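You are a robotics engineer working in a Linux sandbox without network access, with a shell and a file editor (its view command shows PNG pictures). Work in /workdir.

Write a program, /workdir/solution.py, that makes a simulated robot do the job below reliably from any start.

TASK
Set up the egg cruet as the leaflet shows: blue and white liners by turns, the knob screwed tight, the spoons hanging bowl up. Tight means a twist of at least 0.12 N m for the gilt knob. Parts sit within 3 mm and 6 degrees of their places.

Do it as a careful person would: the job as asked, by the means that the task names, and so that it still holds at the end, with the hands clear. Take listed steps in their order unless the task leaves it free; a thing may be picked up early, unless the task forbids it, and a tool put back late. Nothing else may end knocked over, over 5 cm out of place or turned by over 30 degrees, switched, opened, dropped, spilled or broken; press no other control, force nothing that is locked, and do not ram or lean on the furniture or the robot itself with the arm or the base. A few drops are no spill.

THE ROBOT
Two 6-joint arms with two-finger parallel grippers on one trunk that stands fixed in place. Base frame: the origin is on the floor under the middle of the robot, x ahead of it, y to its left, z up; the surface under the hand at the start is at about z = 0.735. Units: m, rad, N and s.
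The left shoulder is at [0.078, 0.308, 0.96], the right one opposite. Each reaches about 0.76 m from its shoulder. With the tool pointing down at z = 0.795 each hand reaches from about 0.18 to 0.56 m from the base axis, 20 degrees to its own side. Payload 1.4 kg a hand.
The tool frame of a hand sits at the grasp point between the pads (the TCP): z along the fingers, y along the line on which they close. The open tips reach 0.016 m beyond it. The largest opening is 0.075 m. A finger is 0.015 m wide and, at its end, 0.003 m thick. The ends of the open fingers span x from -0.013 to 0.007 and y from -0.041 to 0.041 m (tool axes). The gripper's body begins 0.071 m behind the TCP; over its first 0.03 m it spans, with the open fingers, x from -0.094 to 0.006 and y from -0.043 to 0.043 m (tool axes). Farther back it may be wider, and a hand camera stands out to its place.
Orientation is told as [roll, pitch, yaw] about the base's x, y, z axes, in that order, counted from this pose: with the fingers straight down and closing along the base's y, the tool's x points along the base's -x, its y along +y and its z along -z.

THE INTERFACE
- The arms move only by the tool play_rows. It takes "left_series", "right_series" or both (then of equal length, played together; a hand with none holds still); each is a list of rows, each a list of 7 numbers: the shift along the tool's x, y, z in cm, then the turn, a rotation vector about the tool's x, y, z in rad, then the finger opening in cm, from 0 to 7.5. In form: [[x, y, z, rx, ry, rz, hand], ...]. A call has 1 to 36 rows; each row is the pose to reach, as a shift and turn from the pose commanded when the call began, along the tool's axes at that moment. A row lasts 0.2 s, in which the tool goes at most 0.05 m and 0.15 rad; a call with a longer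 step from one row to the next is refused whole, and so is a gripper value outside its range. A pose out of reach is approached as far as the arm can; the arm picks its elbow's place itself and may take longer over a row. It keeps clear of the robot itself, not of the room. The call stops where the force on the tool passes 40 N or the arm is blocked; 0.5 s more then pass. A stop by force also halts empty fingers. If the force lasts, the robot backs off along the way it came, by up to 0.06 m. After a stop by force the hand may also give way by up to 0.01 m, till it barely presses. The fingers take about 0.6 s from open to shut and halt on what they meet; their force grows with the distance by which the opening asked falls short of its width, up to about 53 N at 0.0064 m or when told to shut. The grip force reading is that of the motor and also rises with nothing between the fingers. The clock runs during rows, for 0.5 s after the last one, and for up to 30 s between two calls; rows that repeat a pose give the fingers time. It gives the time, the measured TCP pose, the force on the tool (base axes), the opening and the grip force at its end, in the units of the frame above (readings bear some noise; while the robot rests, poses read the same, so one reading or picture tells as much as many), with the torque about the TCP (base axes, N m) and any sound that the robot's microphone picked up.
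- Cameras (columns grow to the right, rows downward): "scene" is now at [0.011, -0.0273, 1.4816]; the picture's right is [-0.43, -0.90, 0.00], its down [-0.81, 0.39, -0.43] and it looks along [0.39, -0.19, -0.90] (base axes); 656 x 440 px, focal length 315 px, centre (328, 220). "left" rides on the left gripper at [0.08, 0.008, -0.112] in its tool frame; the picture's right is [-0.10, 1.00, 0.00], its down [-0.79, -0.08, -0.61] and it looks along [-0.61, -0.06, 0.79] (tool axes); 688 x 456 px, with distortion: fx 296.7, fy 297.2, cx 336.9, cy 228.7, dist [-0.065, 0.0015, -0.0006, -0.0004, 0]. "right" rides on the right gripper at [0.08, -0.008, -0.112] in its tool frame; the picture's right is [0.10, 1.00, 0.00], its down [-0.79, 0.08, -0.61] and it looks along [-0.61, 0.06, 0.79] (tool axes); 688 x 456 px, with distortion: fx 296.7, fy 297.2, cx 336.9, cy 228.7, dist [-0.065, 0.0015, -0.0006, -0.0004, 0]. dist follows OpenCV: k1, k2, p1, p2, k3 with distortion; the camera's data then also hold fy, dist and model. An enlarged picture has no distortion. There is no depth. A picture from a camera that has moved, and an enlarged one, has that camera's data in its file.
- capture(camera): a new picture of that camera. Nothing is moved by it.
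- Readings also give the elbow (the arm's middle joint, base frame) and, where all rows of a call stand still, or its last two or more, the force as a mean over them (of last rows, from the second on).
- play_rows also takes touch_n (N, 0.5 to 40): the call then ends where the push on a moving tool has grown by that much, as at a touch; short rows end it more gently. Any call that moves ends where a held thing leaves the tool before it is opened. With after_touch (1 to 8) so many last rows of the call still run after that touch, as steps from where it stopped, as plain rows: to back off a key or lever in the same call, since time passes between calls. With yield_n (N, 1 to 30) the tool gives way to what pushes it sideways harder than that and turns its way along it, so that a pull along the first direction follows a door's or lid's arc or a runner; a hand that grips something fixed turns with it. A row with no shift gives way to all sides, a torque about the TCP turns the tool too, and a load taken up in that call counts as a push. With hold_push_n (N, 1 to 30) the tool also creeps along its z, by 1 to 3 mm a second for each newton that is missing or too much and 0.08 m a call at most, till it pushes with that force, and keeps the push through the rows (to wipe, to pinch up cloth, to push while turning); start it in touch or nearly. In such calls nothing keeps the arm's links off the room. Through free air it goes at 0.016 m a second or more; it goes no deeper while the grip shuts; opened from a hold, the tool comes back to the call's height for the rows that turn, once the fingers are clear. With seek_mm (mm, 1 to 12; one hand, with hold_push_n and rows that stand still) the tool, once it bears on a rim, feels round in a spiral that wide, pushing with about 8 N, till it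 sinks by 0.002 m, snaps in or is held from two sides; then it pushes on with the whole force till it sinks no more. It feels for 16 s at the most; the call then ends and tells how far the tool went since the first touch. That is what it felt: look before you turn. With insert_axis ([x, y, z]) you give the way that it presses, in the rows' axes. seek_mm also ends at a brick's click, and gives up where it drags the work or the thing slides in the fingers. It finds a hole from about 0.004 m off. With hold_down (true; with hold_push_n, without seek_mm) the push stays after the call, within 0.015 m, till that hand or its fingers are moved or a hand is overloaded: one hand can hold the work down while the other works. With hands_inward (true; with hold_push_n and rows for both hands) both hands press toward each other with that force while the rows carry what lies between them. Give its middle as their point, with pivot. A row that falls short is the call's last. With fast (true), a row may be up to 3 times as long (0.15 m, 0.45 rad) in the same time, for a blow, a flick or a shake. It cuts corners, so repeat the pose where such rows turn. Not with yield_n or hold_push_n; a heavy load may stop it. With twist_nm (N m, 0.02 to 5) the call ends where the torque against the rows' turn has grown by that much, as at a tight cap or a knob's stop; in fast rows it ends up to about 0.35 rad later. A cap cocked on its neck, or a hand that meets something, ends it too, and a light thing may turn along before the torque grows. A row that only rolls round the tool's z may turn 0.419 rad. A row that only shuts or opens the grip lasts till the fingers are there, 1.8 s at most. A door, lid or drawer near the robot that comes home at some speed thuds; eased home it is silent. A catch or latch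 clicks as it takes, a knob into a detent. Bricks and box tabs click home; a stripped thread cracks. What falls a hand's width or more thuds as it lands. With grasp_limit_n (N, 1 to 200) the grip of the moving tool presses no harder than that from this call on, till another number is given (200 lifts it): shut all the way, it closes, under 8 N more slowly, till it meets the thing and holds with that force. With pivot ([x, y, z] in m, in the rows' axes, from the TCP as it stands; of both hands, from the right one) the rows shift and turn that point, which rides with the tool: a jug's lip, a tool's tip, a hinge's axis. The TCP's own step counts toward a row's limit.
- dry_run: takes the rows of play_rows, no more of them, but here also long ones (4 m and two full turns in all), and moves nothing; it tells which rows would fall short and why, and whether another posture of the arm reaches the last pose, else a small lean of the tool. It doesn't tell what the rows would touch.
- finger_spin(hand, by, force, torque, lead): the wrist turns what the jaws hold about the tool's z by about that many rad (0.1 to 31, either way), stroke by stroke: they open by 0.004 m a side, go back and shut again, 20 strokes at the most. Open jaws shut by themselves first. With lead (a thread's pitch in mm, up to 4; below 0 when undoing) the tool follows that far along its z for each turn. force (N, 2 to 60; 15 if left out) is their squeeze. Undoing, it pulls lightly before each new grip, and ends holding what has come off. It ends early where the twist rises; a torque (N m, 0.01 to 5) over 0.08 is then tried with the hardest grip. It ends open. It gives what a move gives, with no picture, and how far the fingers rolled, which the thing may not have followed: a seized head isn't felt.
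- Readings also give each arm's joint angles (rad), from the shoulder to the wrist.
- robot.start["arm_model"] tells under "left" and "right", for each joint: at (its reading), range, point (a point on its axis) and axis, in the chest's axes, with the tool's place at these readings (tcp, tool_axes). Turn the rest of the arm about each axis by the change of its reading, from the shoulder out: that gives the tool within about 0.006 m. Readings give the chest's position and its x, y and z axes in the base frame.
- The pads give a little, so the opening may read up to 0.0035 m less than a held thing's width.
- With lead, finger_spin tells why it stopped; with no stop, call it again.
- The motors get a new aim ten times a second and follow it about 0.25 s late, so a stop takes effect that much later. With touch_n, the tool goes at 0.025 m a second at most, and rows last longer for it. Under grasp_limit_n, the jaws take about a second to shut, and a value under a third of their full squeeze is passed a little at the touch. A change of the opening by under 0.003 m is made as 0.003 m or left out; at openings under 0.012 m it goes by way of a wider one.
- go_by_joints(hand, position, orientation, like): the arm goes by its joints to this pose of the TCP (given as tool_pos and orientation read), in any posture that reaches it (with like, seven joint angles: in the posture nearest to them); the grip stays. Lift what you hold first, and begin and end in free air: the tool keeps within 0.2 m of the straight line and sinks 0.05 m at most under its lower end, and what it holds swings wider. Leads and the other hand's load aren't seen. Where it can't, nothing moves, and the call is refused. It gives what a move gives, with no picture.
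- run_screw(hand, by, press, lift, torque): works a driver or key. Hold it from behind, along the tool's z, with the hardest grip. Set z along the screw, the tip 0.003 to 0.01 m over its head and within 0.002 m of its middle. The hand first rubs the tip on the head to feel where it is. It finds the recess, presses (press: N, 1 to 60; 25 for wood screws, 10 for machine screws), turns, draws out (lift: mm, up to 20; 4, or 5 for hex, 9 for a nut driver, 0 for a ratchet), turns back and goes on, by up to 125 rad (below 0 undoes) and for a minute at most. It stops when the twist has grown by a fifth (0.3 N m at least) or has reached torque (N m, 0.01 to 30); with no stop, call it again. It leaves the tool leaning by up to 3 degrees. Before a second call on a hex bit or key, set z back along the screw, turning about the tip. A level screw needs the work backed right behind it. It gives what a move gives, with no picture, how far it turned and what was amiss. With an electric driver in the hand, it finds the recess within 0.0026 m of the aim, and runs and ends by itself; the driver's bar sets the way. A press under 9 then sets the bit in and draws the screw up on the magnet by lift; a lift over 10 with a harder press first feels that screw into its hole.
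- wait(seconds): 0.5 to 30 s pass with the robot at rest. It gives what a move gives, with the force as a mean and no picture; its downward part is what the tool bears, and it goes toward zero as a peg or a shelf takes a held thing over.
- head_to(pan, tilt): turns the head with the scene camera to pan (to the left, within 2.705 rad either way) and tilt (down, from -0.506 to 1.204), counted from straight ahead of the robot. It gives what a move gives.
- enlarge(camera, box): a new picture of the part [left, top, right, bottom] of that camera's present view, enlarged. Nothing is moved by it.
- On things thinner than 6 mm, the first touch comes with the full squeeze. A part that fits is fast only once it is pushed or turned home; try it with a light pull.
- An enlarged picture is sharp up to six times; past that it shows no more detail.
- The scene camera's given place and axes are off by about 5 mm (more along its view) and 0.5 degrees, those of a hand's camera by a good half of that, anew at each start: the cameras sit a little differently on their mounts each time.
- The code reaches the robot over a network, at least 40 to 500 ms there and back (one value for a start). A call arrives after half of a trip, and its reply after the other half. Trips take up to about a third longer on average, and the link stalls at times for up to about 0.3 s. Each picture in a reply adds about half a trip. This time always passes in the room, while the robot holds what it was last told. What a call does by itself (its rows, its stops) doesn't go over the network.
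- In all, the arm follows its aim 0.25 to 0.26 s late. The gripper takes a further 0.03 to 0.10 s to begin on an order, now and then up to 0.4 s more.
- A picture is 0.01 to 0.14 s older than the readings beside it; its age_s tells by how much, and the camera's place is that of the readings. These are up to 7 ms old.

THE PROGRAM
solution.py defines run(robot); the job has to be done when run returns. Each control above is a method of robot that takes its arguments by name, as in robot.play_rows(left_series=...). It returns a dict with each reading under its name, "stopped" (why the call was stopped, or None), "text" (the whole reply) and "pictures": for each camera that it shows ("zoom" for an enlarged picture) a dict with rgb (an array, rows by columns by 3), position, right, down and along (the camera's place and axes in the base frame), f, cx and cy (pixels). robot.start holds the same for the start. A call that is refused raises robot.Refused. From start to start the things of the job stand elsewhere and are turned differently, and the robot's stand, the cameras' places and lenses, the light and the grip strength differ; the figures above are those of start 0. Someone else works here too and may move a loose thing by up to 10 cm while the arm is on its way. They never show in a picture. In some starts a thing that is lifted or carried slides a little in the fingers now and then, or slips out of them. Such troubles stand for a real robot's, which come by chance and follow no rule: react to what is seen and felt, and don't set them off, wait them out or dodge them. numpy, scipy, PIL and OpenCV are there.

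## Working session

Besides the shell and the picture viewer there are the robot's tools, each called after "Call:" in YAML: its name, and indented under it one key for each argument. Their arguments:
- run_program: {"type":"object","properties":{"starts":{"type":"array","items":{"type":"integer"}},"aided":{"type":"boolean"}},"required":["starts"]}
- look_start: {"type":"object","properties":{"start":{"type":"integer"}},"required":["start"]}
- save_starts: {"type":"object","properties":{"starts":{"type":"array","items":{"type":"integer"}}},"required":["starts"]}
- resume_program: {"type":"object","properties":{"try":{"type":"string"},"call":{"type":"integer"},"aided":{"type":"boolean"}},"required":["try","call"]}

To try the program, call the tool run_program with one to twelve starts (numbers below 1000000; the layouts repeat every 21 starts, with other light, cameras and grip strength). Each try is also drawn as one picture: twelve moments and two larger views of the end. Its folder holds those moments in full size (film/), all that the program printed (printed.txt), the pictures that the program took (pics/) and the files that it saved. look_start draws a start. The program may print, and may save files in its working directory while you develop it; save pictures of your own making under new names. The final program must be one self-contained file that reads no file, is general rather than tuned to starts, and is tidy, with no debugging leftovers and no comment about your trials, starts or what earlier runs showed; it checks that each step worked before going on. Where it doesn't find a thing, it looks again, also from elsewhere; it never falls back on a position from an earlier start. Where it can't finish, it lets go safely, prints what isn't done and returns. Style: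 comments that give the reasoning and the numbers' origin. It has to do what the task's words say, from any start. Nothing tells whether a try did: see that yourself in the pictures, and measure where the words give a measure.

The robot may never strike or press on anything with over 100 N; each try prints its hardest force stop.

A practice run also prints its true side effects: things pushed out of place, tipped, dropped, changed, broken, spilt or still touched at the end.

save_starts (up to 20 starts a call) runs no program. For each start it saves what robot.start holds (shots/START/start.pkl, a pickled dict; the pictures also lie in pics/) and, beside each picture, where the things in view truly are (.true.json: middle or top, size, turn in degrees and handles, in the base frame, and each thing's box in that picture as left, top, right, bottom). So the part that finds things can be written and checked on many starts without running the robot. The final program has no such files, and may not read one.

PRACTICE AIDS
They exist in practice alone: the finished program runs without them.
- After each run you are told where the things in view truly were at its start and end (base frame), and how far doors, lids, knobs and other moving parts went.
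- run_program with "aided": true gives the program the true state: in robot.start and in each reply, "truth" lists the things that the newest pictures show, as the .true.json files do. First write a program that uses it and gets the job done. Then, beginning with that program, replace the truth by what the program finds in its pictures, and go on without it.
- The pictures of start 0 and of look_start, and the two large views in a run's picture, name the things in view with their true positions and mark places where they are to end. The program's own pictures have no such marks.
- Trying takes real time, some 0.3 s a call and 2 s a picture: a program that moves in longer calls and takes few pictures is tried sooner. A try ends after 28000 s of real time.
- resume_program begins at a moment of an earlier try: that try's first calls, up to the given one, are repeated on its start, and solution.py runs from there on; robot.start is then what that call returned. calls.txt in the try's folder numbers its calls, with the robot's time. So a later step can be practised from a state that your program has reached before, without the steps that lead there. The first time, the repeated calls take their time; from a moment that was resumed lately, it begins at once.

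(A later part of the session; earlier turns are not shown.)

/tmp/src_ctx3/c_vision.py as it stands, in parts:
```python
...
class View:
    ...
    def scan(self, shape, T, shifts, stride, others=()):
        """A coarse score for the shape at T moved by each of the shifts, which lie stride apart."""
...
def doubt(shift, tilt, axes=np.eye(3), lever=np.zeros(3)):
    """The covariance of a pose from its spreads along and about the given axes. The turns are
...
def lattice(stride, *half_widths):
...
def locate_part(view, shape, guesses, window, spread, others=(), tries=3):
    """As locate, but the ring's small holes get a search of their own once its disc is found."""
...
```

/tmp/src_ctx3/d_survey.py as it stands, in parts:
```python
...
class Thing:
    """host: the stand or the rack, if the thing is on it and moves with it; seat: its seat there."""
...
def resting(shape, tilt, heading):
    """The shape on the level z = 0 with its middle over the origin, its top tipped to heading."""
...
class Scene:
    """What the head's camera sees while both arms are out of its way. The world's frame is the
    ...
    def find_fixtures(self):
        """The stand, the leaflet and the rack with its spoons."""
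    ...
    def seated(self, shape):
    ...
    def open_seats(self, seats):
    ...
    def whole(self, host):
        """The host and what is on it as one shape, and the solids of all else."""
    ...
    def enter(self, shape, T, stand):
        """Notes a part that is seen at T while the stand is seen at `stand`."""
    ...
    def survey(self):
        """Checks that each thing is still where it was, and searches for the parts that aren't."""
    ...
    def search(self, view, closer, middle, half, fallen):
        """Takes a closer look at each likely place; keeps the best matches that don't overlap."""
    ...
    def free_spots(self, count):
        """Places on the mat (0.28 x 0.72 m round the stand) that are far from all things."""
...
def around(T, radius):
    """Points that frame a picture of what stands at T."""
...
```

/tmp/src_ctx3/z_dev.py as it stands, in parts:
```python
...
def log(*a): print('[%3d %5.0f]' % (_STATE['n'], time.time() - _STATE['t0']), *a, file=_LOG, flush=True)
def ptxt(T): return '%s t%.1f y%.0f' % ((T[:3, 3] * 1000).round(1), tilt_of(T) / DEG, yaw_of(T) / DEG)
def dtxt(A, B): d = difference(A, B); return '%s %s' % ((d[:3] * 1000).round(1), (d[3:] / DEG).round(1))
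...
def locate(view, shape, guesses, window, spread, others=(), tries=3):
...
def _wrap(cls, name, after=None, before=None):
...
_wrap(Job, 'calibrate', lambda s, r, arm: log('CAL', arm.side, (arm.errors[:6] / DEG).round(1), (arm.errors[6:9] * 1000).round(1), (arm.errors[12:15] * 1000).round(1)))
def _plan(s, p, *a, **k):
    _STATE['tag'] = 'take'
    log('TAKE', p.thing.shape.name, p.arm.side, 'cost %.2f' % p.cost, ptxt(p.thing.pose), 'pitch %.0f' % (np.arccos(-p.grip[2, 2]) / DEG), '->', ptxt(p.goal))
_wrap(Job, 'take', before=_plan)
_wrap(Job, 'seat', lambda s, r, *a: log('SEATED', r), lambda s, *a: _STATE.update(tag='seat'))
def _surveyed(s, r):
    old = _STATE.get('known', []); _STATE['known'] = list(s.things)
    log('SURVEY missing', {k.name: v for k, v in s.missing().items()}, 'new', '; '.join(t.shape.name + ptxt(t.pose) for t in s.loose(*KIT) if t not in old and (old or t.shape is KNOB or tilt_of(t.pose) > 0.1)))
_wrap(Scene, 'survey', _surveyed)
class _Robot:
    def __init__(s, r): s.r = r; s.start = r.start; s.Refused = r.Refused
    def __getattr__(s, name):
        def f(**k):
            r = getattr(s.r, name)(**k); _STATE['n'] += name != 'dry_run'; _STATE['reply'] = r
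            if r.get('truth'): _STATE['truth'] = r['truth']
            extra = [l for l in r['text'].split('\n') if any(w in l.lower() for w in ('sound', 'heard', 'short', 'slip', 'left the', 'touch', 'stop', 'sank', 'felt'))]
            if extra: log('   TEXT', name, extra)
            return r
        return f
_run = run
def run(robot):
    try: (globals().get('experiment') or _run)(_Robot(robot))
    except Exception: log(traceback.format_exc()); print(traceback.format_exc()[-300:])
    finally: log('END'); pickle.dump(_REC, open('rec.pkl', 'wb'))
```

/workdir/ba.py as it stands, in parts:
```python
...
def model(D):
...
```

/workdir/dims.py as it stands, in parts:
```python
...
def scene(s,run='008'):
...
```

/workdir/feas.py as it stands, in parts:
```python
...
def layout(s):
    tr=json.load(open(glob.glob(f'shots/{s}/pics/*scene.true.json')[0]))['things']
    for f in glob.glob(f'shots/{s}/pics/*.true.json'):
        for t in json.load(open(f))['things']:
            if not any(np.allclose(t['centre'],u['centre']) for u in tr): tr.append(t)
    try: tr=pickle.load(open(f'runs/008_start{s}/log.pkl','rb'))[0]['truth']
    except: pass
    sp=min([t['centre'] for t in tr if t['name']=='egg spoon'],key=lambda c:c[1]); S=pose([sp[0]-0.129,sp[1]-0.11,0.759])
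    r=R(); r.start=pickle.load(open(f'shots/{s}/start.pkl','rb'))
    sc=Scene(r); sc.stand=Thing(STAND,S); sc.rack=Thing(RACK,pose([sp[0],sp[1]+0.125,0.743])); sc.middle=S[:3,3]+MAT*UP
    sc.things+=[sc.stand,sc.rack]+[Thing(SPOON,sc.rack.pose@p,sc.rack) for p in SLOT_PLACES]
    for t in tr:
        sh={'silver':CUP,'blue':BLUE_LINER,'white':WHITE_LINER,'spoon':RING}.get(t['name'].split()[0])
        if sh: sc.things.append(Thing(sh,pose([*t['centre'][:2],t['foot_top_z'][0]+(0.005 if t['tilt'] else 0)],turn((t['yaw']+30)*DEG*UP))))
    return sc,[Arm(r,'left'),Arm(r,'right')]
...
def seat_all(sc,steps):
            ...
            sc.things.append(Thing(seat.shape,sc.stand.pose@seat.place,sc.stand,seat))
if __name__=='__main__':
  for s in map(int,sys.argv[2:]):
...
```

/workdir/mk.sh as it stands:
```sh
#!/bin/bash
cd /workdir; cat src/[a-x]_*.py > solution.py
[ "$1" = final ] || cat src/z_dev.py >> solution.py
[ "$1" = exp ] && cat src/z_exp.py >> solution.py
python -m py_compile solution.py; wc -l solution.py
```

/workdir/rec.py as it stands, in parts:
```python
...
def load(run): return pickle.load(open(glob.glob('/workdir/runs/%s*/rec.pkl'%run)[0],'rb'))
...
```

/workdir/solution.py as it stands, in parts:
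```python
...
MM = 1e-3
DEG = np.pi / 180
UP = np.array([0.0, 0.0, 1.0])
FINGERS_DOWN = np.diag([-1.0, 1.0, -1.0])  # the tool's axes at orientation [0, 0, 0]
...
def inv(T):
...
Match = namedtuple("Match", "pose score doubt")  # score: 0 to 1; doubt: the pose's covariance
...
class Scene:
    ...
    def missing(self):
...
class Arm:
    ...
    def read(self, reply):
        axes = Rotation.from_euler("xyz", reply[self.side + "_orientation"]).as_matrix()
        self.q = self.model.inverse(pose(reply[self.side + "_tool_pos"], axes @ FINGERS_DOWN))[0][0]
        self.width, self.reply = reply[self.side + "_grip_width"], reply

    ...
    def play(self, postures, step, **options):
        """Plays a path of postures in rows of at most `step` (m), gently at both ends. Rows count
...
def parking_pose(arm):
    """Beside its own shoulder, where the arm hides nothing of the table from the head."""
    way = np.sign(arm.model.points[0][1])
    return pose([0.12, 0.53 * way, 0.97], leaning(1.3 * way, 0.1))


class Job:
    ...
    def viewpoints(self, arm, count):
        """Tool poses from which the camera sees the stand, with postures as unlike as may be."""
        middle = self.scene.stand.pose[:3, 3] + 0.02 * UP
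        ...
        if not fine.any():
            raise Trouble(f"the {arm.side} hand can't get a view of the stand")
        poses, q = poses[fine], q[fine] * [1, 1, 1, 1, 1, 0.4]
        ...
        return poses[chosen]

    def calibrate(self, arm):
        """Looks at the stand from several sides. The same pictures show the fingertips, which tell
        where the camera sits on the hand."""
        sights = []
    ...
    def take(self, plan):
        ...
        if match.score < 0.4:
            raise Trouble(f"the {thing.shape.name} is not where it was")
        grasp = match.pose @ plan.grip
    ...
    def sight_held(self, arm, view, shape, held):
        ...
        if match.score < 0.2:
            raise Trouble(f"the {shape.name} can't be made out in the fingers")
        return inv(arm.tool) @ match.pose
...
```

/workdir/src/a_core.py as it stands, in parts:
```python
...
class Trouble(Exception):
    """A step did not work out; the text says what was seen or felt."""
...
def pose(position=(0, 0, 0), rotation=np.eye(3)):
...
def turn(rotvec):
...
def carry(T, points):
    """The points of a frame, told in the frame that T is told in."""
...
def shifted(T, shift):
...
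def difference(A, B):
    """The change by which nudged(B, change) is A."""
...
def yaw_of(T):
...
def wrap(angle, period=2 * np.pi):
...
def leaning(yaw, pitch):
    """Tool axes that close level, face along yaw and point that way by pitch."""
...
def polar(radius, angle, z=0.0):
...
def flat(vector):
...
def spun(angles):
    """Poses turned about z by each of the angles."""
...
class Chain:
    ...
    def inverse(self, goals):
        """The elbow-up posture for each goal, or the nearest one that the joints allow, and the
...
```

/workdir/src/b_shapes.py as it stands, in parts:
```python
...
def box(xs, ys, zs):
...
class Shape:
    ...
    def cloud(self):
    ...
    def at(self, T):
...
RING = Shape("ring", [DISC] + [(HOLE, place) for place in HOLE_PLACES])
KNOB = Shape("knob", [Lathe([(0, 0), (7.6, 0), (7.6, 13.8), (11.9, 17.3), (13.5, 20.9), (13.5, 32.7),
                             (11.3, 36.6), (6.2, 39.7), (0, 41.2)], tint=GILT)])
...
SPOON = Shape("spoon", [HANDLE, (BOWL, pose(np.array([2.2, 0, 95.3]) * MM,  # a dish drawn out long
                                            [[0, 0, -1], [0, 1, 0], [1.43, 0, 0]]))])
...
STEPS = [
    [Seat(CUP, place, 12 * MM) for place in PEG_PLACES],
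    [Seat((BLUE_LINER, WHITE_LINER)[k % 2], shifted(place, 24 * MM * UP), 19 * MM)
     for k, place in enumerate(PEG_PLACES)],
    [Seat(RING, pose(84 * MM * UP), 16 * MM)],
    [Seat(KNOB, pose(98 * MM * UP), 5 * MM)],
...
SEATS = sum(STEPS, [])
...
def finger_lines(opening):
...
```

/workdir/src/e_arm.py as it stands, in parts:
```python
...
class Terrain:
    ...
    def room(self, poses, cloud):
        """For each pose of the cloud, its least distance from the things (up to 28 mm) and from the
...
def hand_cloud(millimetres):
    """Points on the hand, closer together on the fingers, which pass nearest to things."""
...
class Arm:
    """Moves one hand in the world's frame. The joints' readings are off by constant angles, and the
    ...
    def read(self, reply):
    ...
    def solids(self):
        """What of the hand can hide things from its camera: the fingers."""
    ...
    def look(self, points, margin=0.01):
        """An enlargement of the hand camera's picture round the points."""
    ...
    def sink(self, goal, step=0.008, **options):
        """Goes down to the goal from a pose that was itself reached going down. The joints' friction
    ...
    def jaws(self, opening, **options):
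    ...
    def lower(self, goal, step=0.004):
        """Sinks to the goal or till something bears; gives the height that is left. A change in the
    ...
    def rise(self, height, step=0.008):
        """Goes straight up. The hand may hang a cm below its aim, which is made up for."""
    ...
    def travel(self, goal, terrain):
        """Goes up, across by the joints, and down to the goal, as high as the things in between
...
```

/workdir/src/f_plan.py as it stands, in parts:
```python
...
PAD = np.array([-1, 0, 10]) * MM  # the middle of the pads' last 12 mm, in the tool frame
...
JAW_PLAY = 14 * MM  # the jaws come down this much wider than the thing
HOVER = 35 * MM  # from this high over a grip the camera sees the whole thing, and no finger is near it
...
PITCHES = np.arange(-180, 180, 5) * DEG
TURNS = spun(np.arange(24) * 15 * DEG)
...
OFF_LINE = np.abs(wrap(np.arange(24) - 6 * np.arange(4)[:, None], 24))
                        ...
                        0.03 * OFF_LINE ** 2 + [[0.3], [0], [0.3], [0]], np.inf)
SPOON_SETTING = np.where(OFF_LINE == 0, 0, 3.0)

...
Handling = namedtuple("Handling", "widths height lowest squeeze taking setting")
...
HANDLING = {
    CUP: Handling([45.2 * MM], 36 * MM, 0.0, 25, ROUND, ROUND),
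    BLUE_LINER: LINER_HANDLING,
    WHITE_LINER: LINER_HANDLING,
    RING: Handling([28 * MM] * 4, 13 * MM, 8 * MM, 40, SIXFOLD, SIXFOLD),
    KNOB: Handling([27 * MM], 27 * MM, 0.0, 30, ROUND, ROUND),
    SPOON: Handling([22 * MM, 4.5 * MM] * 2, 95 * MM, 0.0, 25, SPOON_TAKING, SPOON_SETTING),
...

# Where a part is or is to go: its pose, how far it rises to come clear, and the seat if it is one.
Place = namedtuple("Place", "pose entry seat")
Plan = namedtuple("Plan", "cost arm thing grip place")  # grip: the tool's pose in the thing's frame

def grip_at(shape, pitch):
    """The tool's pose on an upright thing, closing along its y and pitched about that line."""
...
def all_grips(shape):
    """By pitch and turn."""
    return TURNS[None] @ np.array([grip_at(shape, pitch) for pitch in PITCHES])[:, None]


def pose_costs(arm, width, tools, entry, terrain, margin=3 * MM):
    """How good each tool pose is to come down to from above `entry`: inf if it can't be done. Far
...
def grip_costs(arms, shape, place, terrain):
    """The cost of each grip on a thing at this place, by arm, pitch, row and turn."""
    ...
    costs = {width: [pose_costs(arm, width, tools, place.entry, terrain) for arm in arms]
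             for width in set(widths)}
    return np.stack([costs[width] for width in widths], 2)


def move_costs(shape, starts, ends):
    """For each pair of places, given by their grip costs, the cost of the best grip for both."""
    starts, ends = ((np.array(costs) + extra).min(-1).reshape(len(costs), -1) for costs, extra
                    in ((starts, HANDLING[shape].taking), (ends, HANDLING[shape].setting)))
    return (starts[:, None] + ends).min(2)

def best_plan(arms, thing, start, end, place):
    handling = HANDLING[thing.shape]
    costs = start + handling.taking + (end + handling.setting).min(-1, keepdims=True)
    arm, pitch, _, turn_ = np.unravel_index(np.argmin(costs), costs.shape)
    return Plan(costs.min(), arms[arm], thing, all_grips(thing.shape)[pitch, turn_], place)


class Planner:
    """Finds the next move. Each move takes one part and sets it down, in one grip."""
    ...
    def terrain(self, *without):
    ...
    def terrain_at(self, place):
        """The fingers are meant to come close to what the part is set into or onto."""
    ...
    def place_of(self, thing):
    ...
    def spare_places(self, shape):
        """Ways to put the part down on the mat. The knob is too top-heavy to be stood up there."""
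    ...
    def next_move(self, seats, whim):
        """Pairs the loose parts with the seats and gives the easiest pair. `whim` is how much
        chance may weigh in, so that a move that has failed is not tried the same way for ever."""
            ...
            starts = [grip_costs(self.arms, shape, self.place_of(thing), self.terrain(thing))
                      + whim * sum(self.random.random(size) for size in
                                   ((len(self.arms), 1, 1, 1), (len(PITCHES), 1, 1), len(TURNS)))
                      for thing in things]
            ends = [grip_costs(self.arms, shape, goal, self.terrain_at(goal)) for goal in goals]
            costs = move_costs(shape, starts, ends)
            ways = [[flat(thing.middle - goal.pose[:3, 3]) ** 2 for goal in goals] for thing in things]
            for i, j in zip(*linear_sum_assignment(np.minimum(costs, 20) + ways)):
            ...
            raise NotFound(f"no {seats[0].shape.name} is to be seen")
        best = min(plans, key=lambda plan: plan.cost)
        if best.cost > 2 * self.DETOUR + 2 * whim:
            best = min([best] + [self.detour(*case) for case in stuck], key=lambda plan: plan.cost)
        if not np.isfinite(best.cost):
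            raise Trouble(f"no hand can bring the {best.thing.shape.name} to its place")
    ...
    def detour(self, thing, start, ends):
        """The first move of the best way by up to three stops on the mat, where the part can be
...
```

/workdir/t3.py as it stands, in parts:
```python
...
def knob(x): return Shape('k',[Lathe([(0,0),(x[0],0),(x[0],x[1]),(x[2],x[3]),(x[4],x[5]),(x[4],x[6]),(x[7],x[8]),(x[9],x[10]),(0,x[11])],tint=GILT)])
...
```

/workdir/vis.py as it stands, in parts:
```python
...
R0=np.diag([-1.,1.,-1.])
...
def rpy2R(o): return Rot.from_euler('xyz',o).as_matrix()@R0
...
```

```bash
cd /workdir && python - <<'E'
p='/workdir/src/f_plan.py'; s=open(p).read()
s=s.replace("SPOON_SETTING = np.where(OFF_LINE == 0, 0, 3.0)","SPOON_SETTING = np.where(OFF_LINE == 0, 0, 0.7 + 0.03 * OFF_LINE)")
s=s.replace('''Plan = namedtuple("Plan", "cost arm thing grip place")  # grip: the tool's pose in the thing's frame''',
'''# grip: the tool's pose in the thing's frame; end_cost: the part of the cost that falls on the place
Plan = namedtuple("Plan", "cost end_cost arm thing grip place")''')
s=s.replace('''    handling = HANDLING[thing.shape]
    costs = start + handling.taking + (end + handling.setting).min(-1, keepdims=True)
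    arm, pitch, _, turn_ = np.unravel_index(np.argmin(costs), costs.shape)
    return Plan(costs.min(), arms[arm], thing, all_grips(thing.shape)[pitch, turn_], place)
''','''    handling = HANDLING[thing.shape]
    end = (end + handling.setting).min(-1)
    costs = start + handling.taking + end[..., None]
    arm, pitch, row, turn_ = np.unravel_index(np.argmin(costs), costs.shape)
    return Plan(costs.min(), end[arm, pitch, row], arms[arm], thing,
                all_grips(thing.shape)[pitch, turn_], place)
''')
s=s.replace('''        best = min(plans, key=lambda plan: plan.cost)
        if best.cost > 2 * self.DETOUR + 2 * whim:
            best = min([best] + [self.detour(*case) for case in stuck], key=lambda plan: plan.cost)
        if not''','''        easy = [plan for plan in plans if plan.cost < 2 * self.DETOUR + 2 * whim]
        if easy:  # as the work goes on, parts get easier to take and seats harder to get at
            return min(easy, key=lambda plan: plan.cost - 2 * plan.end_cost)
        best = min(plans + [self.detour(*case) for case in stuck], key=lambda plan: plan.cost)
        if not''')
s=s.replace('''"""Pairs the loose parts with the seats and gives the easiest pair. `whim`''','''"""Pairs the loose parts with the seats and picks a pair. `whim`''')
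open(p,'w').write(s)
E
cat > src/g_job.py <<'E'


# ---------------------------------------------------------------- the job

def parking_pose(arm):
    """Beside its own shoulder, where the arm hides nothing of the table from the head."""
    way = np.sign(arm.model.points[0][1])
    return pose([0.12, 0.53 * way, 0.97], leaning(1.3 * way, 0.1))


def aligned(T, like):
    """T turned about its own axis to the turn that `like` has."""
    return T @ spun(yaw_of(inv(T) @ like))[0]


class Job:
    PATIENCE = 8  # troubles in a row after which the job is given up

    def __init__(self, robot):
        self.robot, self.scene = robot, Scene(robot)
        self.arms = [Arm(robot, side) for side in ("left", "right")]
        self.planner = Planner(self.scene, self.arms)
        self.troubles, self.tight = 0, False

    def park(self, arm):
        if np.linalg.norm(difference(arm.aimed, parking_pose(arm))) > 0.15:
            arm.travel(parking_pose(arm), self.planner.terrain())

    # ------------------------------------------------------------ seeing from the hand

    def sight_host(self, arm, view, host, window, others=()):
        """Where the stand or the rack, with all that is on it, seems to be from this hand."""
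        shape, rest = self.scene.whole(host)
        tilt = min(0.07, 4 * window)
        guesses = host.pose @ spun(np.arange(-int(tilt / 0.03), int(tilt / 0.03) + 1) * 0.03)
        match = locate(view, shape, guesses, (window, window, 0.6 * window), doubt(window / 2, tilt),
                       rest + arm.solids + list(others))
        if match.score < LIKELY:
            raise Trouble(f"the {arm.side} hand can't make out the {host.shape.name}")
        return match.pose

    def sight_loose(self, arm, thing):
        """Where a part seems to be from the hand that hovers over it. The head has placed it to a
        cm. A spoon is too thin to tell its distance, so its tip is placed by the rack."""
        points, others = carry(thing.pose, thing.shape.cloud[::20]), solids(self.scene.things, thing)
        view = arm.look(points, 0.05 if thing.host else 0.025)
        guess, window, spread = thing.pose, (0.018, 0.018, 0.012), doubt(0.008, 0.04)
        if thing.host:
            motion = self.sight_host(arm, view, thing.host, 0.015) @ inv(thing.host.pose)
            guess, window, spread = motion @ guess, [3 * MM] * 3, doubt(1 * MM, [0.03, 0.03, 0.15])
            others = [(solid, motion @ T) for solid, T in others]
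        match = locate_part(view, thing.shape, [guess], window, spread, others + arm.solids)
        if match.score < LIKELY:
            raise Trouble(f"the {thing.shape.name} is not where it was")
        return match.pose

    def sight_load(self, arm, view):
        """How the part sits in the fingers. The pads keep it centred, but it may slide along them or
        swing about their middle; a wide search has to match clearly better to be believed."""
        shape, T, others = arm.load.shape, arm.tool @ arm.load.pose, arm.solids
        axes, pad = arm.tool[:3, :3], pose(carry(arm.tool, PAD))
        lever = T[:3, 3] - pad[:3, 3]
        firm = fit([(view, others)], shape, T, 2 * MM, T,
                   doubt([1.5 * MM, 0.7 * MM, 1.5 * MM], [0.02, 0.05, 0.03], axes, lever))
        swings = [pad @ pose(rotation=turn(a * DEG * axes[:, 1])) @ inv(pad) @ T
                  for a in range(-20, 21, 2 if shape is SPOON else 5)]
        slid = locate_part(view, shape, swings, [8 * MM] * 3,
                           doubt([4 * MM, 1 * MM, 4 * MM], [0.03, 0.1, 0.05], axes, lever), others)
        match = slid if slid.score > firm.score + 0.08 else firm
        if match.score < 0.25:
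            raise Trouble(f"the {shape.name} can't be made out in the fingers")
        arm.load.pose = inv(arm.tool) @ match.pose

    def look_at_seat(self, arm, shape, T):
        """A picture of a part at T and of the stand round about. Gives it, and the stand's pose."""
        stand = self.scene.stand
        marks = carry(stand.pose, polar(0.09, np.arange(12) * 30 * DEG))
        view = arm.look(np.vstack([marks[flat(marks - T[:3, 3]) < 0.11], carry(T, shape.cloud[::20])]), 0.015)
        return view, self.sight_host(arm, view, stand, 0.008, shape.at(T))

    # ------------------------------------------------------------ finding the hand by the stand

    def viewpoints(self, arm, count):
        """Tool poses from which the camera sees the stand, with postures as unlike as may be."""
        middle = self.scene.stand.pose[:3, 3] + 0.02 * UP
        bearing, poses = np.arctan2(*(middle - arm.model.points[0])[1::-1]), []
        for swing, pitch, slant, far in product(range(-75, 76, 15), range(0, 41, 10), (35, 45, 55),
                                                (0.27, 0.31, 0.35)):
            if 8 < slant - pitch < 38:  # the stand then shows between or beyond the fingertips
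                R, heading = leaning(bearing + swing * DEG, pitch * DEG), bearing + swing * DEG
                eye = middle + far * polar(-np.sin(slant * DEG), heading, np.cos(slant * DEG))
                poses.append(pose(eye - R @ arm.mount[:3, 3], R))
        poses = np.array(poses)
        q, reserve = arm.chain.inverse(poses)
        fine = (reserve > 0.01) & (poses[:, 2, 3] > middle[2] + 0.06)
        fine &= self.planner.terrain().room(poses, hand_cloud(75)) > 0.027
        if not fine.any():
            raise Trouble(f"the {arm.side} hand can't get a view of the stand")
        poses, q = poses[fine], q[fine] * [1, 1, 1, 1, 1, 0.4]
        chosen = [np.argmax(poses[:, 2, 3])]  # the highest first, while the hand's place is unsure
        while len(chosen) < count:
            chosen.append(np.argmax(np.linalg.norm(q[:, None] - q[chosen], axis=2).min(1)))
        return poses[chosen]

    def calibrate(self, arm):
        """Looks at the stand from several sides. The same pictures show the fingertips, which tell
        where the camera sits on the hand."""
        stand, views = self.scene.stand, []
        marks = polar(0.078, np.arange(3) * 120 * DEG, 0.02)
        for goal in self.viewpoints(arm, 4):
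            arm.travel(goal, self.planner.terrain())
            tips = carry(arm.tool, box((-0.02, 0.01), (-0.045, 0.045), (0.016,)))
            window = 0.02 if views else 0.04
            views.append(arm.look(np.vstack([around(stand.pose, 0.105), tips]), window))
            seen = self.sight_host(arm, views[-1], stand, window)
            arm.calibrate(carry(seen, marks), carry(stand.pose, marks))
        for view in views:
            view.camera = arm.mount
        lines, shifts = finger_lines(arm.width), lattice(1.5 * MM, 9 * MM, 9 * MM, 10 * MM)
        scores = sum(view.scan(lines, np.eye(4), shifts, 1.5 * MM) for view in views)
        fingers = fit([(view, []) for view in views], lines, pose(shifts[np.argmax(scores)]),
                      2 * MM, np.eye(4), doubt(4 * MM, 0.002))
        arm.seen_tcp = carry(inv(arm.mount), fingers.pose[:3, 3])
        arm.calibrate()

    # ------------------------------------------------------------ taking and setting down

    def take(self, plan):
        """Hovers, looks, comes down, grips and lifts the part clear."""
        arm, thing, shape, handling = plan.arm, plan.thing, plan.thing.shape, HANDLING[plan.thing.shape]
        depth = self.planner.place_of(thing).entry
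        arm.opening = max(handling.widths) + JAW_PLAY
        arm.travel(shifted(thing.pose @ plan.grip, HOVER * UP), self.planner.terrain())
        seen = self.sight_loose(arm, thing)
        grasp = aligned(seen, thing.pose) @ plan.grip
        arm.sink(shifted(grasp, 0.5 * HOVER * UP))
        if arm.lower(grasp) > 3 * MM:
            raise Trouble(f"the fingers met something on their way down to the {shape.name}")
        arm.jaws(0, grasp_limit_n=handling.squeeze)
        self.scene.things.remove(thing)
        if not any(0.5 * width < arm.width < width + 4 * MM for width in handling.widths):
            raise Trouble(f"the {shape.name} is not between the fingers")
        held = inv(arm.tool) @ seen
        if shape is SPOON and arm.width < 7 * MM:  # the bowl has turned into line with the pads
            held = held @ spun(wrap(np.arctan2(held[1, 1], held[1, 0]), np.pi))[0]
        held[1, 3] -= carry(held, handling.height * UP)[1]  # the jaws have centred it
        arm.load, arm.load_width = Thing(shape, held), arm.width
        arm.rise(depth + 0.02, 0.005)

    def best_turn(self, arm, place, margin):
        """The part's pose at the place, turned so as to suit the hand best, and what that costs."""
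        goals = place.pose @ TURNS
        costs = HANDLING[arm.load.shape].setting[0] + pose_costs(
            arm, arm.width, goals @ inv(arm.load.pose), place.entry, self.planner.terrain_at(place), margin)
        return costs.min(), goals[np.argmin(costs)]

    def line_up(self, arm, place, goal):
        """Brings the part to 3 mm over the seat's mouth, by two looks at both of them. Gives the
        tool's pose with the part seated."""
        shape, stand = arm.load.shape, self.scene.stand
        for gap in (10 * MM, 6 * MM):
            view, seen = self.look_at_seat(arm, shape, arm.tool @ arm.load.pose)
            self.sight_load(arm, view)
            target = seen @ inv(stand.pose) @ goal
            if shape is SPOON:  # the ring has some play, and its holes go with it
                ring = seen @ inv(stand.pose) @ self.scene.seated(RING)[0].pose
                others = arm.solids + shape.at(arm.tool @ arm.load.pose) + [
                    (solid, seen @ inv(stand.pose) @ T) for solid, T
                    in solids(self.scene.seated(SPOON) + self.scene.seated(KNOB))]
                ring = locate_part(view, RING, [ring], [2 * MM] * 3, doubt(1 * MM, [0.01, 0.01, 0.1]), others).pose
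                ring = ring @ spun(wrap(yaw_of(inv(seen) @ ring), 60 * DEG) - yaw_of(inv(seen) @ ring))[0]
                hole = carry(ring, place.seat.place[:3, 3] * [1, 1, 0] + 5 * MM * UP)
                target = pose(hole - 73 * MM * target[:3, 2], target[:3, :3])
            tool = target @ inv(arm.load.pose)
            arm.sink(shifted(tool, (place.entry + gap) * UP), 0.003)
        for gap in (5 * MM, 4 * MM, 3 * MM):  # the joints' friction leaves a miss that they can read
            if flat((arm.tool @ arm.load.pose - target)[:3, 3]) > 0.6 * MM:
                arm.sink(shifted(tool, (place.entry + gap) * UP), 0.003)
        return tool

    def seat(self, arm, place):
        """Sets the held part on its seat and sees that it sits."""
        shape = arm.load.shape
        cost, goal = self.best_turn(arm, place, 0)
        if not np.isfinite(cost):
            raise Trouble(f"the {shape.name} is held so that it can't be brought to its place")
        arm.travel(shifted(goal @ inv(arm.load.pose), (place.entry + 0.018) * UP), self.planner.terrain())
        for _ in range(4):
            tool = self.line_up(arm, place, goal)
            left = arm.lower(shifted(tool, -1.5 * MM * UP)) - 1.5 * MM
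            if left < max(0.5 * place.entry, 3 * MM):
                break
            arm.rise(place.entry + 0.018 - left)
        else:
            raise Trouble(f"the {shape.name} does not go onto its seat")
        expected = arm.tool @ arm.load.pose
        self.let_go(arm)
        view, stand = self.look_at_seat(arm, shape, expected)
        expected = stand @ inv(self.scene.stand.pose) @ goal
        others = [(solid, stand @ inv(self.scene.stand.pose) @ T) for solid, T in solids(self.scene.things)]
        match = locate_part(view, shape, [expected], (0.005, 0.005, 0.012), doubt(1.5 * MM, 0.04),
                            others + arm.solids)
        if match.score < 0.3 or not self.scene.enter(shape, match.pose, stand).seat:
            raise Trouble(f"the {shape.name} does not sit as it should")

    def put_down(self, arm, places):
        """Sets the held part on the mat, where the next survey finds it."""
        cost, goal = min((self.best_turn(arm, place, 0) for place in places), key=lambda pair: pair[0])
        if not np.isfinite(cost):
            raise Trouble(f"the {arm.load.shape.name} can't be put down anywhere")
        tool = goal @ inv(arm.load.pose)
        arm.travel(shifted(tool, 0.025 * UP), self.planner.terrain())
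        self.sight_load(arm, arm.look(carry(arm.tool @ arm.load.pose, arm.load.shape.cloud[::20]), 0.015))
        arm.lower(shifted(goal @ inv(arm.load.pose), -3 * MM * UP))
        self.let_go(arm)

    def let_go(self, arm):
        arm.load = None
        arm.jaws(max(arm.width + JAW_PLAY, arm.opening))
        arm.rise(HOVER)

    def move_a_part(self, seats):
        plan = self.planner.next_move(self.scene.open_seats(seats), 0.3 * max(self.troubles - 1, 0))
        self.take(plan)
        if plan.place.seat:
            self.seat(plan.arm, plan.place)
        else:
            self.put_down(plan.arm, [plan.place])

    # ------------------------------------------------------------ the whole

    def withdraw(self, arm):
        """From wherever a trouble has left it, the hand gets empty and out of the way."""
        if np.linalg.norm(difference(arm.aimed, parking_pose(arm))) < 0.15:
            return
        if arm.load:
            arm.rise(self.planner.terrain().depth(carry(arm.tool @ arm.load.pose, arm.load.shape.cloud)) + 0.02)
            self.put_down(arm, self.planner.spare_places(arm.load.shape))
        else:
            self.let_go(arm)

    def persist(self, action, done, limit):
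        """Repeats the action, each time after a fresh look over the table, until it is done."""
        for _ in range(limit):
            if done():
                return
            try:
                action()
                self.troubles = 0
            except Trouble as trouble:
                print(trouble)
                self.troubles += 1
                for arm in self.arms:
                    self.withdraw(arm)
                if self.troubles >= self.PATIENCE:
                    raise
            for arm in self.arms:
                self.park(arm)
            self.scene.survey()
        if not done():
            raise Trouble("it does not get any further")

    def prepare(self):
        for arm in self.arms:
            self.park(arm)
        self.scene.find_fixtures()
        self.scene.survey()
        for arm in self.arms:
            self.calibrate(arm)
            self.park(arm)

    def fill(self, seats):
        self.persist(lambda: self.move_a_part(seats), lambda: not self.scene.open_seats(seats), 30)

    def run(self):
        self.prepare()
        for seats in STEPS:
            self.fill(seats)


def run(robot):
    Job(robot).run()
E
python - <<'E'
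p='/workdir/src/z_dev.py'; s=open(p).read()
a=s.index("def _plan(s, p"); b=s.index("def _surveyed")
s=s[:a]+'''def _plan(s, p, *a, **k):
    _STATE['tag'] = 'take'
    log('TAKE', p.thing.shape.name, p.arm.side, 'cost %.2f' % p.cost, ptxt(p.thing.pose), 'turn %.0f' % (yaw_of(p.grip @ pose(rotation=FINGERS_DOWN)) / DEG),
        'pitch %.0f' % (np.arccos(-p.grip[2, 2]) / DEG), '->', ptxt(p.place.pose), 'seat' if p.place.seat else 'RELAY')
_wrap(Job, 'take', before=_plan)
_wrap(Job, 'seat', None, lambda s, *a: _STATE.update(tag='seat'))
_wrap(Job, 'put_down', None, lambda s, *a: log('NOTE put down'))
_wrap(Arm, 'lower', lambda s, r, *a, **k: log('LEFT %.1f' % (r * 1000)))
def _load_before(s, arm, view): _STATE['held'] = arm.tool @ arm.load.pose
_wrap(Job, 'sight_load', lambda s, r, arm, view: log('  HELD', dtxt(arm.tool @ arm.load.pose, _STATE['held']), 'firm %.2f' % _STATE['firm']), _load_before)
def _lined(s, tool, arm, place, goal): log('  LINED', dtxt(arm.tool @ arm.load.pose, tool @ arm.load.pose), 'target', dtxt(tool @ arm.load.pose, goal))
_wrap(Job, 'line_up', _lined)
def _entered(s, r, shape, T, stand):
    L = inv(stand) @ T; near = min((q for q in SEATS if q.shape is shape), key=lambda q: np.linalg.norm(q.place[:3, 3] - L[:3, 3]))
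    log('ENTER', shape.name, 'ok' if r.seat else 'OFF', dtxt(L, near.place))
_wrap(Scene, 'enter', _entered)
_fit = fit
def fit(sights, shape, T, reach, expected, spread):
    m = _fit(sights, shape, T, reach, expected, spread)
    if reach == 2 * MM: _STATE['firm'] = m.score
    return m
_print = print
def print(*a, **k):
    _print(*a, **k)
    if 'file' not in k: log('NOTE', *a)
'''+s[b:]
open(p,'w').write(s)
E
cat > brief.py <<'E'
import sys,glob,re
# one line per part from the run logs
for d in sorted(glob.glob('/workdir/runs/%s*'%sys.argv[1])):
    print('==',d.split('/')[-1]); cur=''
    for l in open(d+'/log.txt'):
        m=re.match(r'\[ *(\d+) +(\d+)\] +(.*)',l)
        if not m:
            if 'Error' in l or 'Trouble:' in l: print(cur); cur=''; print('  ',l.strip()[:200])
            continue
        n,t,x=m.groups()
        if x.startswith('TAKE'):
            if cur: print(cur)
            w=re.match(r'TAKE (.*) (left|right) cost (\S+) .* turn (\S+) pitch (\S+)',x); cur='%s %s %s c%s p%s%s%s'%(n,w[1],w[2][0],w[3],w[5],' t'+w[4] if w[1]=='spoon' else '',' RELAY' if 'RELAY' in x else '')
        elif x.startswith('#') and cur and '-s' in sys.argv: cur+=' '+re.match(r'#\d+ \D*(\S+)',x)[1][1:]
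        elif x.startswith('LEFT'): cur+=' L'+x.split()[1]
        elif x.startswith('ENTER'): cur+=' '+re.sub(' +',' ',re.search('(ok|OFF).*',x)[0])
        elif x.startswith('TEXT'): cur+=' !'+('t' if 'as much as was asked' in x and 'ound' not in x else x[5:150])
        elif x.startswith('SURVEY') and not re.match(r'SURVEY missing \{\} new *$',x): print(cur); cur=''; print('  ',n,x[:200])
        elif x.startswith('NOTE'): cur+=' |'+x[5:160]
        elif x.startswith('END'): print(cur); print('  END',n,'calls',t,'s')
E
cat > kmap.py <<'E'
from feas import *
s=int(sys.argv[1]); sc,arms=layout(s); P=Planner(sc,arms); seat_all(sc,STEPS[:3])
seat=STEPS[3][0]; goal=Place(sc.stand.pose@seat.place,seat.entry,seat); end=grip_costs(arms,KNOB,goal,P.terrain_at(goal)); terr=P.terrain()
for xy in eval(sys.argv[2]):
    row=[]
    for h in range(0,360,30):
        T=shifted(resting(KNOB,np.pi/2,h*DEG),[*xy,0.743]); st=grip_costs(arms,KNOB,Place(T,0,None),terr)
        row.append('%4.1f/%-4.1f'%(st.min(),move_costs(KNOB,[st],[end])[0,0]))
    print(xy,' '.join(row))
E
python kmap.py 14 "[(0.5,-0.45),(0.55,-0.45),(0.6,-0.45),(0.63,-0.35),(0.66,-0.3),(0.7,-0.3),(0.66,-0.53)]"; grep -h "SURVEY" runs/009*/log.txt 2>/dev/null | head
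```

```text
(0.5, -0.45)  0.1/inf   0.1/inf   0.1/0.7   0.1/0.5   0.1/0.6   0.1/0.6   0.1/0.6   0.1/0.6   0.1/0.5   0.1/0.9   0.1/inf   0.1/inf 
(0.55, -0.45)  0.1/inf   0.2/inf   0.2/1.1   0.2/0.5   0.1/0.6   0.1/0.6   0.1/0.6   0.1/0.6   0.2/0.6   0.2/inf   0.2/inf   0.1/inf 
(0.6, -0.45)  0.2/inf   0.3/inf   0.5/2.1   0.5/0.9   0.2/0.6   0.2/0.6   0.2/0.6   0.2/0.6   0.5/0.9   0.5/inf   0.3/inf   0.2/inf 
(0.63, -0.35)  0.2/inf   0.3/inf   0.5/inf   0.5/1.2   0.5/0.9   0.2/0.6   0.2/0.6   0.2/0.6   0.5/0.7   0.5/1.9   0.4/inf   0.2/inf 
(0.66, -0.3)  0.2/inf   0.3/inf   0.7/inf   inf/inf   0.7/1.1   0.4/0.8   0.2/0.6   0.3/0.6   0.7/1.1   inf/inf   0.8/inf   0.4/inf 
(0.7, -0.3)  0.5/inf   0.8/inf   1.1/inf   inf/inf   1.0/1.3   0.8/1.1   0.3/0.6   0.7/0.9   1.0/1.3   inf/inf   1.1/inf   0.8/inf 
(0.66, -0.53)  0.7/inf   1.1/inf   inf/inf   inf/inf   0.8/1.1   0.4/0.7   0.5/0.8   0.9/1.2   inf/inf   inf/inf   0.9/inf   0.6/inf 
```

```bash
cd /workdir && python - <<'E'
p='/workdir/src/f_plan.py'; s=open(p).read()
s=s.replace('''    """By pitch and turn."""
    return TURNS[None] @ np.array([grip_at(shape, pitch) for pitch in PITCHES])[:, None]
''','''    """By pitch and turn. After the pitches come two grips on the ends, for a thing that lies
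    crosswise so far out that the fingers have to point at it."""
    grips = [grip_at(shape, pitch) for pitch in PITCHES]
    for way in (1, -1) if shape is not SPOON else ():
        R = leaning(0, np.pi / 2) @ turn(way * np.pi / 2 * UP)
        grips.append(pose(shape.cloud[:, 2].max() / 2 * UP - R @ PAD, R))
    return TURNS[None] @ np.array(grips)[:, None]
''')
s=s.replace("KNOB: Handling([27 * MM], 27 * MM","KNOB: Handling([41.2 * MM], 27 * MM")
s=s.replace('''                      + whim * sum(self.random.random(size) for size in
                                   ((len(self.arms), 1, 1, 1), (len(PITCHES), 1, 1), len(TURNS)))
                      for thing in things]
''','''                      for thing in things]
            for start in starts:
                start += whim * sum(self.random.random(size) for size in np.diag(start.shape).clip(1))
''')
open(p,'w').write(s)
p='/workdir/src/g_job.py'; s=open(p).read()
s=s.replace("held[1, 3] -= carry(held, handling.height * UP)[1]","held[1, 3] -= carry(held @ plan.grip, PAD)[1]")
open(p,'w').write(s)
E
cat > src/z_exp.py <<'E'
def experiment(robot):
    job = Job(robot); job.prepare()
    job.fill(STEPS[2]); job.fill(STEPS[3])
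    scene = job.scene; knob = scene.seated(KNOB)[0]
    place = Place(pose(knob.pose[:3, 3]), 0.0, knob.seat)
    costs = grip_costs(job.arms, KNOB, place, job.planner.terrain_at(place))[:, :len(PITCHES), 0]
    costs += ((PITCHES - 12 * DEG) / (20 * DEG))[:, None] ** 2
    for count in (11, 9, 7, 5, 3):
        runs = sum(np.roll(costs, k, -1) for k in range(count))
        if np.isfinite(runs).any(): break
    a, p, first = np.unravel_index(np.argmin(runs), runs.shape); arm = job.arms[a]; grip = all_grips(KNOB)[p, first]
    sweep = (count - 1) * 15 * DEG
    log('STROKE', arm.side, PITCHES[p] / DEG, first, count, runs.min() / count)
    arm.opening = 0.041
    arm.travel(shifted(place.pose @ grip, HOVER * UP), job.planner.terrain())
    def rd(): r = arm.reply; return 'F %s T %s q5 %.2f w %.1f %s' % (r[arm.side + '_force'], r[arm.side + '_torque'], arm.q[5], arm.width * 1000, (r['stopped'] or '')[:90])
    scene.things.remove(knob); stops = 0
    for k in range(26):
        view, seen = job.look_at_seat(arm, KNOB, knob.pose)
        guess = seen @ inv(scene.stand.pose) @ knob.pose
        m = locate(view, KNOB, [guess], (0.002, 0.002, 0.006), doubt([1 * MM, 1 * MM, 4 * MM], 0.03), arm.solids + [(s, seen @ inv(scene.stand.pose) @ T) for s, T in solids(scene.things)])
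        log('KNOB', k, ptxt(inv(seen) @ m.pose), 'stand', dtxt(seen, scene.stand.pose))
        axis = pose(carry(seen, [0, 0, (inv(seen) @ m.pose)[2, 3]]))
        if k == 0:
            arm.sink(shifted(axis @ grip, 0.5 * HOVER * UP)); arm.lower(axis @ grip)
        else: arm.sink(axis @ grip)
        arm.jaws(0, grasp_limit_n=12); log('   grip', dtxt(arm.tool, axis @ grip), rd())
        angles = np.linspace(0, -sweep, 31)[1:]
        path = axis @ spun(angles) @ grip
        arm.aim = arm.q
        stop = arm.play(arm.chain.inverse(path)[0], 0.01, twist_nm=0.1)
        got = yaw_of(inv(axis) @ arm.tool @ inv(grip))
        log('   turned %.0f' % (got / DEG), dtxt(arm.tool, axis @ spun(got)[0] @ grip), rd())
        if stop:
            stops += 1
            for j in range(6):
                arm.read(robot.wait(seconds=1)); log('      wait', rd())
                g = yaw_of(inv(axis) @ arm.tool @ inv(grip))
                arm.play(arm.chain.inverse(axis @ spun([g - 0.02, g - 0.04]) @ grip)[0], 0.01); log('      more %.1f' % (yaw_of(inv(axis) @ arm.tool @ inv(grip)) / DEG), rd())
            got = yaw_of(inv(axis) @ arm.tool @ inv(grip))
        arm.jaws(0.041); log('   open', rd())
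        if stops >= 2: break
        arm.aim = arm.q
        arm.play(arm.chain.inverse(axis @ spun(np.linspace(got, 0, 31)[1:]) @ grip)[0], 0.01); log('   back', dtxt(arm.tool, axis @ grip), rd())
    arm.rise(HOVER); scene.things.append(knob); job.park(arm); scene.survey()
    job.fill(STEPS[4])
E
./mk.sh exp; python kmap.py 14 "[(0.7,-0.3),(0.66,-0.53)]"
cat > fake.py <<'E'
"""Kinematic stand-in for the robot: exercises planning and travel without pictures."""
import sys,os,types
os.chdir('/tmp')
src=open('/workdir/solution.py').read()
M=types.ModuleType('sol'); exec(compile(src,'/workdir/solution.py','exec'),M.__dict__)
os.chdir('/workdir')
import numpy as np,pickle,json,glob
from scipy.spatial.transform import Rotation
from vis import *
pose,turn,UP,DEG=M.pose,M.turn,M.UP,M.DEG
def layout(s,scene):
    tr=json.load(open(glob.glob(f'shots/{s}/pics/*scene.true.json')[0]))['things']
    for f in glob.glob(f'shots/{s}/pics/*.true.json'):
        for t in json.load(open(f))['things']:
            if not any(np.allclose(t['centre'],u['centre']) for u in tr): tr.append(t)
    try: tr=pickle.load(open(f'runs/008_start{s}/log.pkl','rb'))[0]['truth']
    except: pass
    sp=min([t['centre'] for t in tr if t['name']=='egg spoon'],key=lambda c:c[1]); S=pose([sp[0]-0.129,sp[1]-0.11,0.759])
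    scene.stand=M.Thing(M.STAND,S); scene.rack=M.Thing(M.RACK,pose([sp[0],sp[1]+0.125,0.743])); scene.middle=S[:3,3]+M.MAT*UP
    scene.things+=[scene.stand,scene.rack]+[M.Thing(M.SPOON,scene.rack.pose@p,scene.rack) for p in M.SLOT_PLACES]
    for t in tr:
        sh={'silver':M.CUP,'blue':M.BLUE_LINER,'white':M.WHITE_LINER,'spoon':M.RING}.get(t['name'].split()[0])
        if sh: scene.things.append(M.Thing(sh,pose([*t['centre'][:2],t['foot_top_z'][0]+(0.005 if t['tilt'] else 0)],turn((t['yaw']+30)*DEG*UP))))
    scene.things.append(M.Thing(M.KNOB,M.shifted(M.resting(M.KNOB,np.pi/2,s*50*DEG),scene.middle+[0.2,-0.12,0])))
    for sh,n in scene.missing().items():
        for _ in range(n): scene.things.append(M.Thing(sh,pose(scene.free_spots(1)[0])))
class Fake:
    class Refused(Exception): pass
    def __init__(s,k):
        s.start=pickle.load(open(f'shots/{k}/start.pkl','rb')); s.state={a:b for a,b in s.start.items() if a!='pictures'}; s.state.update(stopped=None,text='')
        s.T={h:pose(s.start[h+'_tool_pos'],rpy2R(s.start[h+'_orientation'])) for h in ('left','right')}; s.width=0.045; s.rows=0
    def play_rows(s,**k):
        for h in ('left','right'):
            if h+'_series' in k:
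                rows=np.array(k[h+'_series']); assert len(rows)<=36 and rows[:,6].max()<=7.5 and rows[:,6].min()>=0
                full=np.vstack([np.zeros(7),rows]); s.rows+=len(rows)
                assert np.linalg.norm(np.diff(full[:,:3],axis=0),axis=1).max()<=5,'step'
                r=Rotation.from_rotvec(full[:,3:6]); assert (r[:-1].inv()*r[1:]).magnitude().max()<=0.15,'turn'
                s.T[h]=s.T[h]@pose(rows[-1,:3]/100,turn(rows[-1,3:6]))
                s.state[h+'_tool_pos']=s.T[h][:3,3].copy(); s.state[h+'_orientation']=Rotation.from_matrix(s.T[h][:3,:3]@R0).as_euler('xyz')
                s.state[h+'_grip_width']=rows[-1,6]/100 if rows[-1,6]>0 else s.width
        return dict(s.state)
    def __getattr__(s,n): return lambda **k: dict(s.state)
class FV:
    def __init__(s,c): s.camera=c
    def scan(s,shape,T,shifts,*a): return -np.linalg.norm(shifts,axis=1)
def go(k):
    r=Fake(k); M._STATE['firm']=0.9
    M.locate=lambda view,shape,guesses,window,spread,others=(),tries=3: M.Match(guesses[len(guesses)//2],0.9,spread*0.01)
    M.fit=lambda sights,shape,T,reach,expected,spread: M.Match(T,0.9,spread*0.01)
    M.Arm.look=lambda s,*a,**k: FV(s.tool@s.mount)
    M.Scene.find_fixtures=lambda s:layout(k,s); M.Scene.survey=lambda s:None
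    take,put=M.Job.take,M.Job.put_down
    def tk(s,plan,*a,**k):
        r.width=M.HANDLING[plan.thing.shape].widths[0]
        if plan.thing.shape is M.SPOON and abs(plan.grip[0,1])>0.7: r.width=0.0044
        return take(s,plan,*a,**k)
    def pd(s,arm,places):
        sh=arm.load.shape; put(s,arm,places); s.scene.things.append(M.Thing(sh,places[0].pose))
    M.Job.take,M.Job.put_down=tk,pd; M.run(r); M.Job.take,M.Job.put_down=take,put
    return r
if __name__=='__main__':
    for k in sys.argv[1:]: print(k,go(int(k)).rows)
E
time python fake.py 4; grep -E "TAKE|NOTE|STROKE|Error" /tmp/log.txt | cut -c1-200
```

```text
1703 solution.py
(0.7, -0.3)  0.5/inf   0.8/inf   0.7/inf   0.6/inf   0.7/1.4   0.9/1.1   0.3/0.6   0.7/0.9   0.7/1.4   0.6/inf   0.7/inf   0.8/inf 
(0.66, -0.53)  0.7/inf   1.2/inf   0.6/inf   0.6/inf   1.0/1.3   0.4/0.7   0.5/0.8   1.1/1.4   0.6/inf   0.6/inf   1.0/inf   0.6/inf 
4 2943
[ 12     5] TAKE ring right cost 0.44 [ 629. -471.  738.] t0.0 y52 turn -60 pitch 30 -> [ 420. -203.  843.] t0.0 y0 seat
[ 24     5] TAKE knob right cost 0.63 [ 640.5 -315.5  756.5] t90.0 y-160 turn 180 pitch 65 -> [ 420. -203.  857.] t0.0 y0 seat
[ 36     6] STROKE right 10.0 6 11 0.04421517516435198
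[170     9] TAKE spoon left cost 2.54 [549. 157. 743.] t0.0 y0 turn -75 pitch 65 -> [ 460. -203.  775.] t0.0 y180 seat
[183    13] TAKE spoon right cost 2.04 [549.   7. 743.] t0.0 y0 turn 0 pitch 40 -> [ 440.  -237.6  775. ] t0.0 y120 seat
[195    16] TAKE spoon left cost 1.30 [549. 107. 743.] t0.0 y0 turn -75 pitch 55 -> [ 400.  -237.6  775. ] t0.0 y60 seat
[208    18] TAKE spoon right cost 1.21 [549. -93. 743.] t0.0 y0 turn 90 pitch 50 -> [ 440.  -168.4  775. ] t0.0 y-120 seat
[220    19] TAKE spoon left cost 1.23 [549. -43. 743.] t0.0 y0 turn -60 pitch 50 -> [ 380. -203.  775.] t0.0 y0 seat
[233    20] TAKE spoon right cost 1.46 [549.  57. 743.] t0.0 y0 turn 60 pitch 40 -> [ 400.  -168.4  775. ] t0.0 y-60 seat
real	0m21.985s
user	0m31.210s
sys	0m0.817s
```

```bash
cd /workdir && python - <<'E'
p='/workdir/src/f_plan.py'; s=open(p).read()
s=s.replace('''             for width in set(widths)}
    return np.stack([costs[width] for width in widths], 2)
''','''             for width in set(widths)}
    costs = np.stack([costs[width] for width in widths], 2)
    if place.seat:
        grips = all_grips(shape)[:, 0]
        pitches = np.arctan2(grips[:, 0, 2], -grips[:, 2, 2])
        extreme = np.max(pitches[:, None] / (SEEN_FROM.get(shape, (-42, 67)) * np.array(DEG)), 1)
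        costs += np.where(extreme < 1, 0.7 * extreme ** 4, np.inf)[:, None, None]
    return costs
''')
s=s.replace('''# Where a part is or is to go''','''# The pitches (degrees) between which the camera sees a part's foot meet its seat: below them the
# fingers hide it, above them the view is too flat, or the tip of a spoon is out of the picture.
SEEN_FROM = {SPOON: (-17, 52)}

# Where a part is or is to go''')
open(p,'w').write(s)
E
./mk.sh exp; (python feas.py 4 0 1 2 3 4  > /tmp/f1.txt 2>&1 &  python feas.py 4 10 11 12 14 17 > /tmp/f2.txt 2>&1; wait); cat /tmp/f1.txt /tmp/f2.txt
```

```text
1713 solution.py
0 [ 0.37 -0.2 ] | l+45y-90/1.4 l+35y-90/1.6 r+30y75/1.7 r+35y60/1.9 r-5y-90/1.2 r+20y75/1.2 20s
1 [ 0.42 -0.  ] | l+25y0/2.3 l+30y75/1.6 l+25y-75/1.3 l+25y60/1.3 l+25y60/1.3 l+25y-60/1.2 17s
2 [ 0.42 -0.15] | l+35y-75/2.4 r+35y75/2.7 l+30y-75/1.8 l+40y-75/1.6 r+40y0/2.2 r+45y0/1.8 17s
3 [ 0.37 -0.05] | l+25y75/1.4 r+35y75/1.9 l+25y-90/1.2 l+15y-90/1.1 l+25y75/1.3 l+15y75/1.1 21s
4 [ 0.42 -0.2 ] | l+45y-75/1.7 l+40y-75/1.8 r+25y0/2.2 r+45y0/2.6 r+35y60/1.9 r+30y0/1.5 17s
10 [ 0.42 -0.05] | r+45y75/2.5 l+35y60/2.2 l+30y-75/1.3 l+25y60/1.2 l+30y-75/1.3 l+25y0/1.4 19s
11 [ 0.42 -0.1 ] | r+45y0/2.5 l+45y-60/1.5 l+30y-75/1.5 l+45y60/1.7 l+30y60/1.4 l+25y0/1.4 18s
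12 [ 0.32 -0.15] | l+25y-90/1.2 l+35y-90/1.4 r+25y75/1.7 r+25y90/1.2 r-0y-75/1.1 l+25y60/1.3 21s
14 [ 0.47 -0.1 ] | l+50y-60/3.7 l+50y0/2.7 r+45y0/2.4 l+45y-60/1.5 l+45y-60/1.6 l+35y0/1.6 17s
17 [ 0.37 -0.  ] | l+15y-90/1.6 l+10y-90/1.1 l+10y-90/1.0 l+10y90/1.1 l+20y75/1.1 l+15y60/1.4 19s
```

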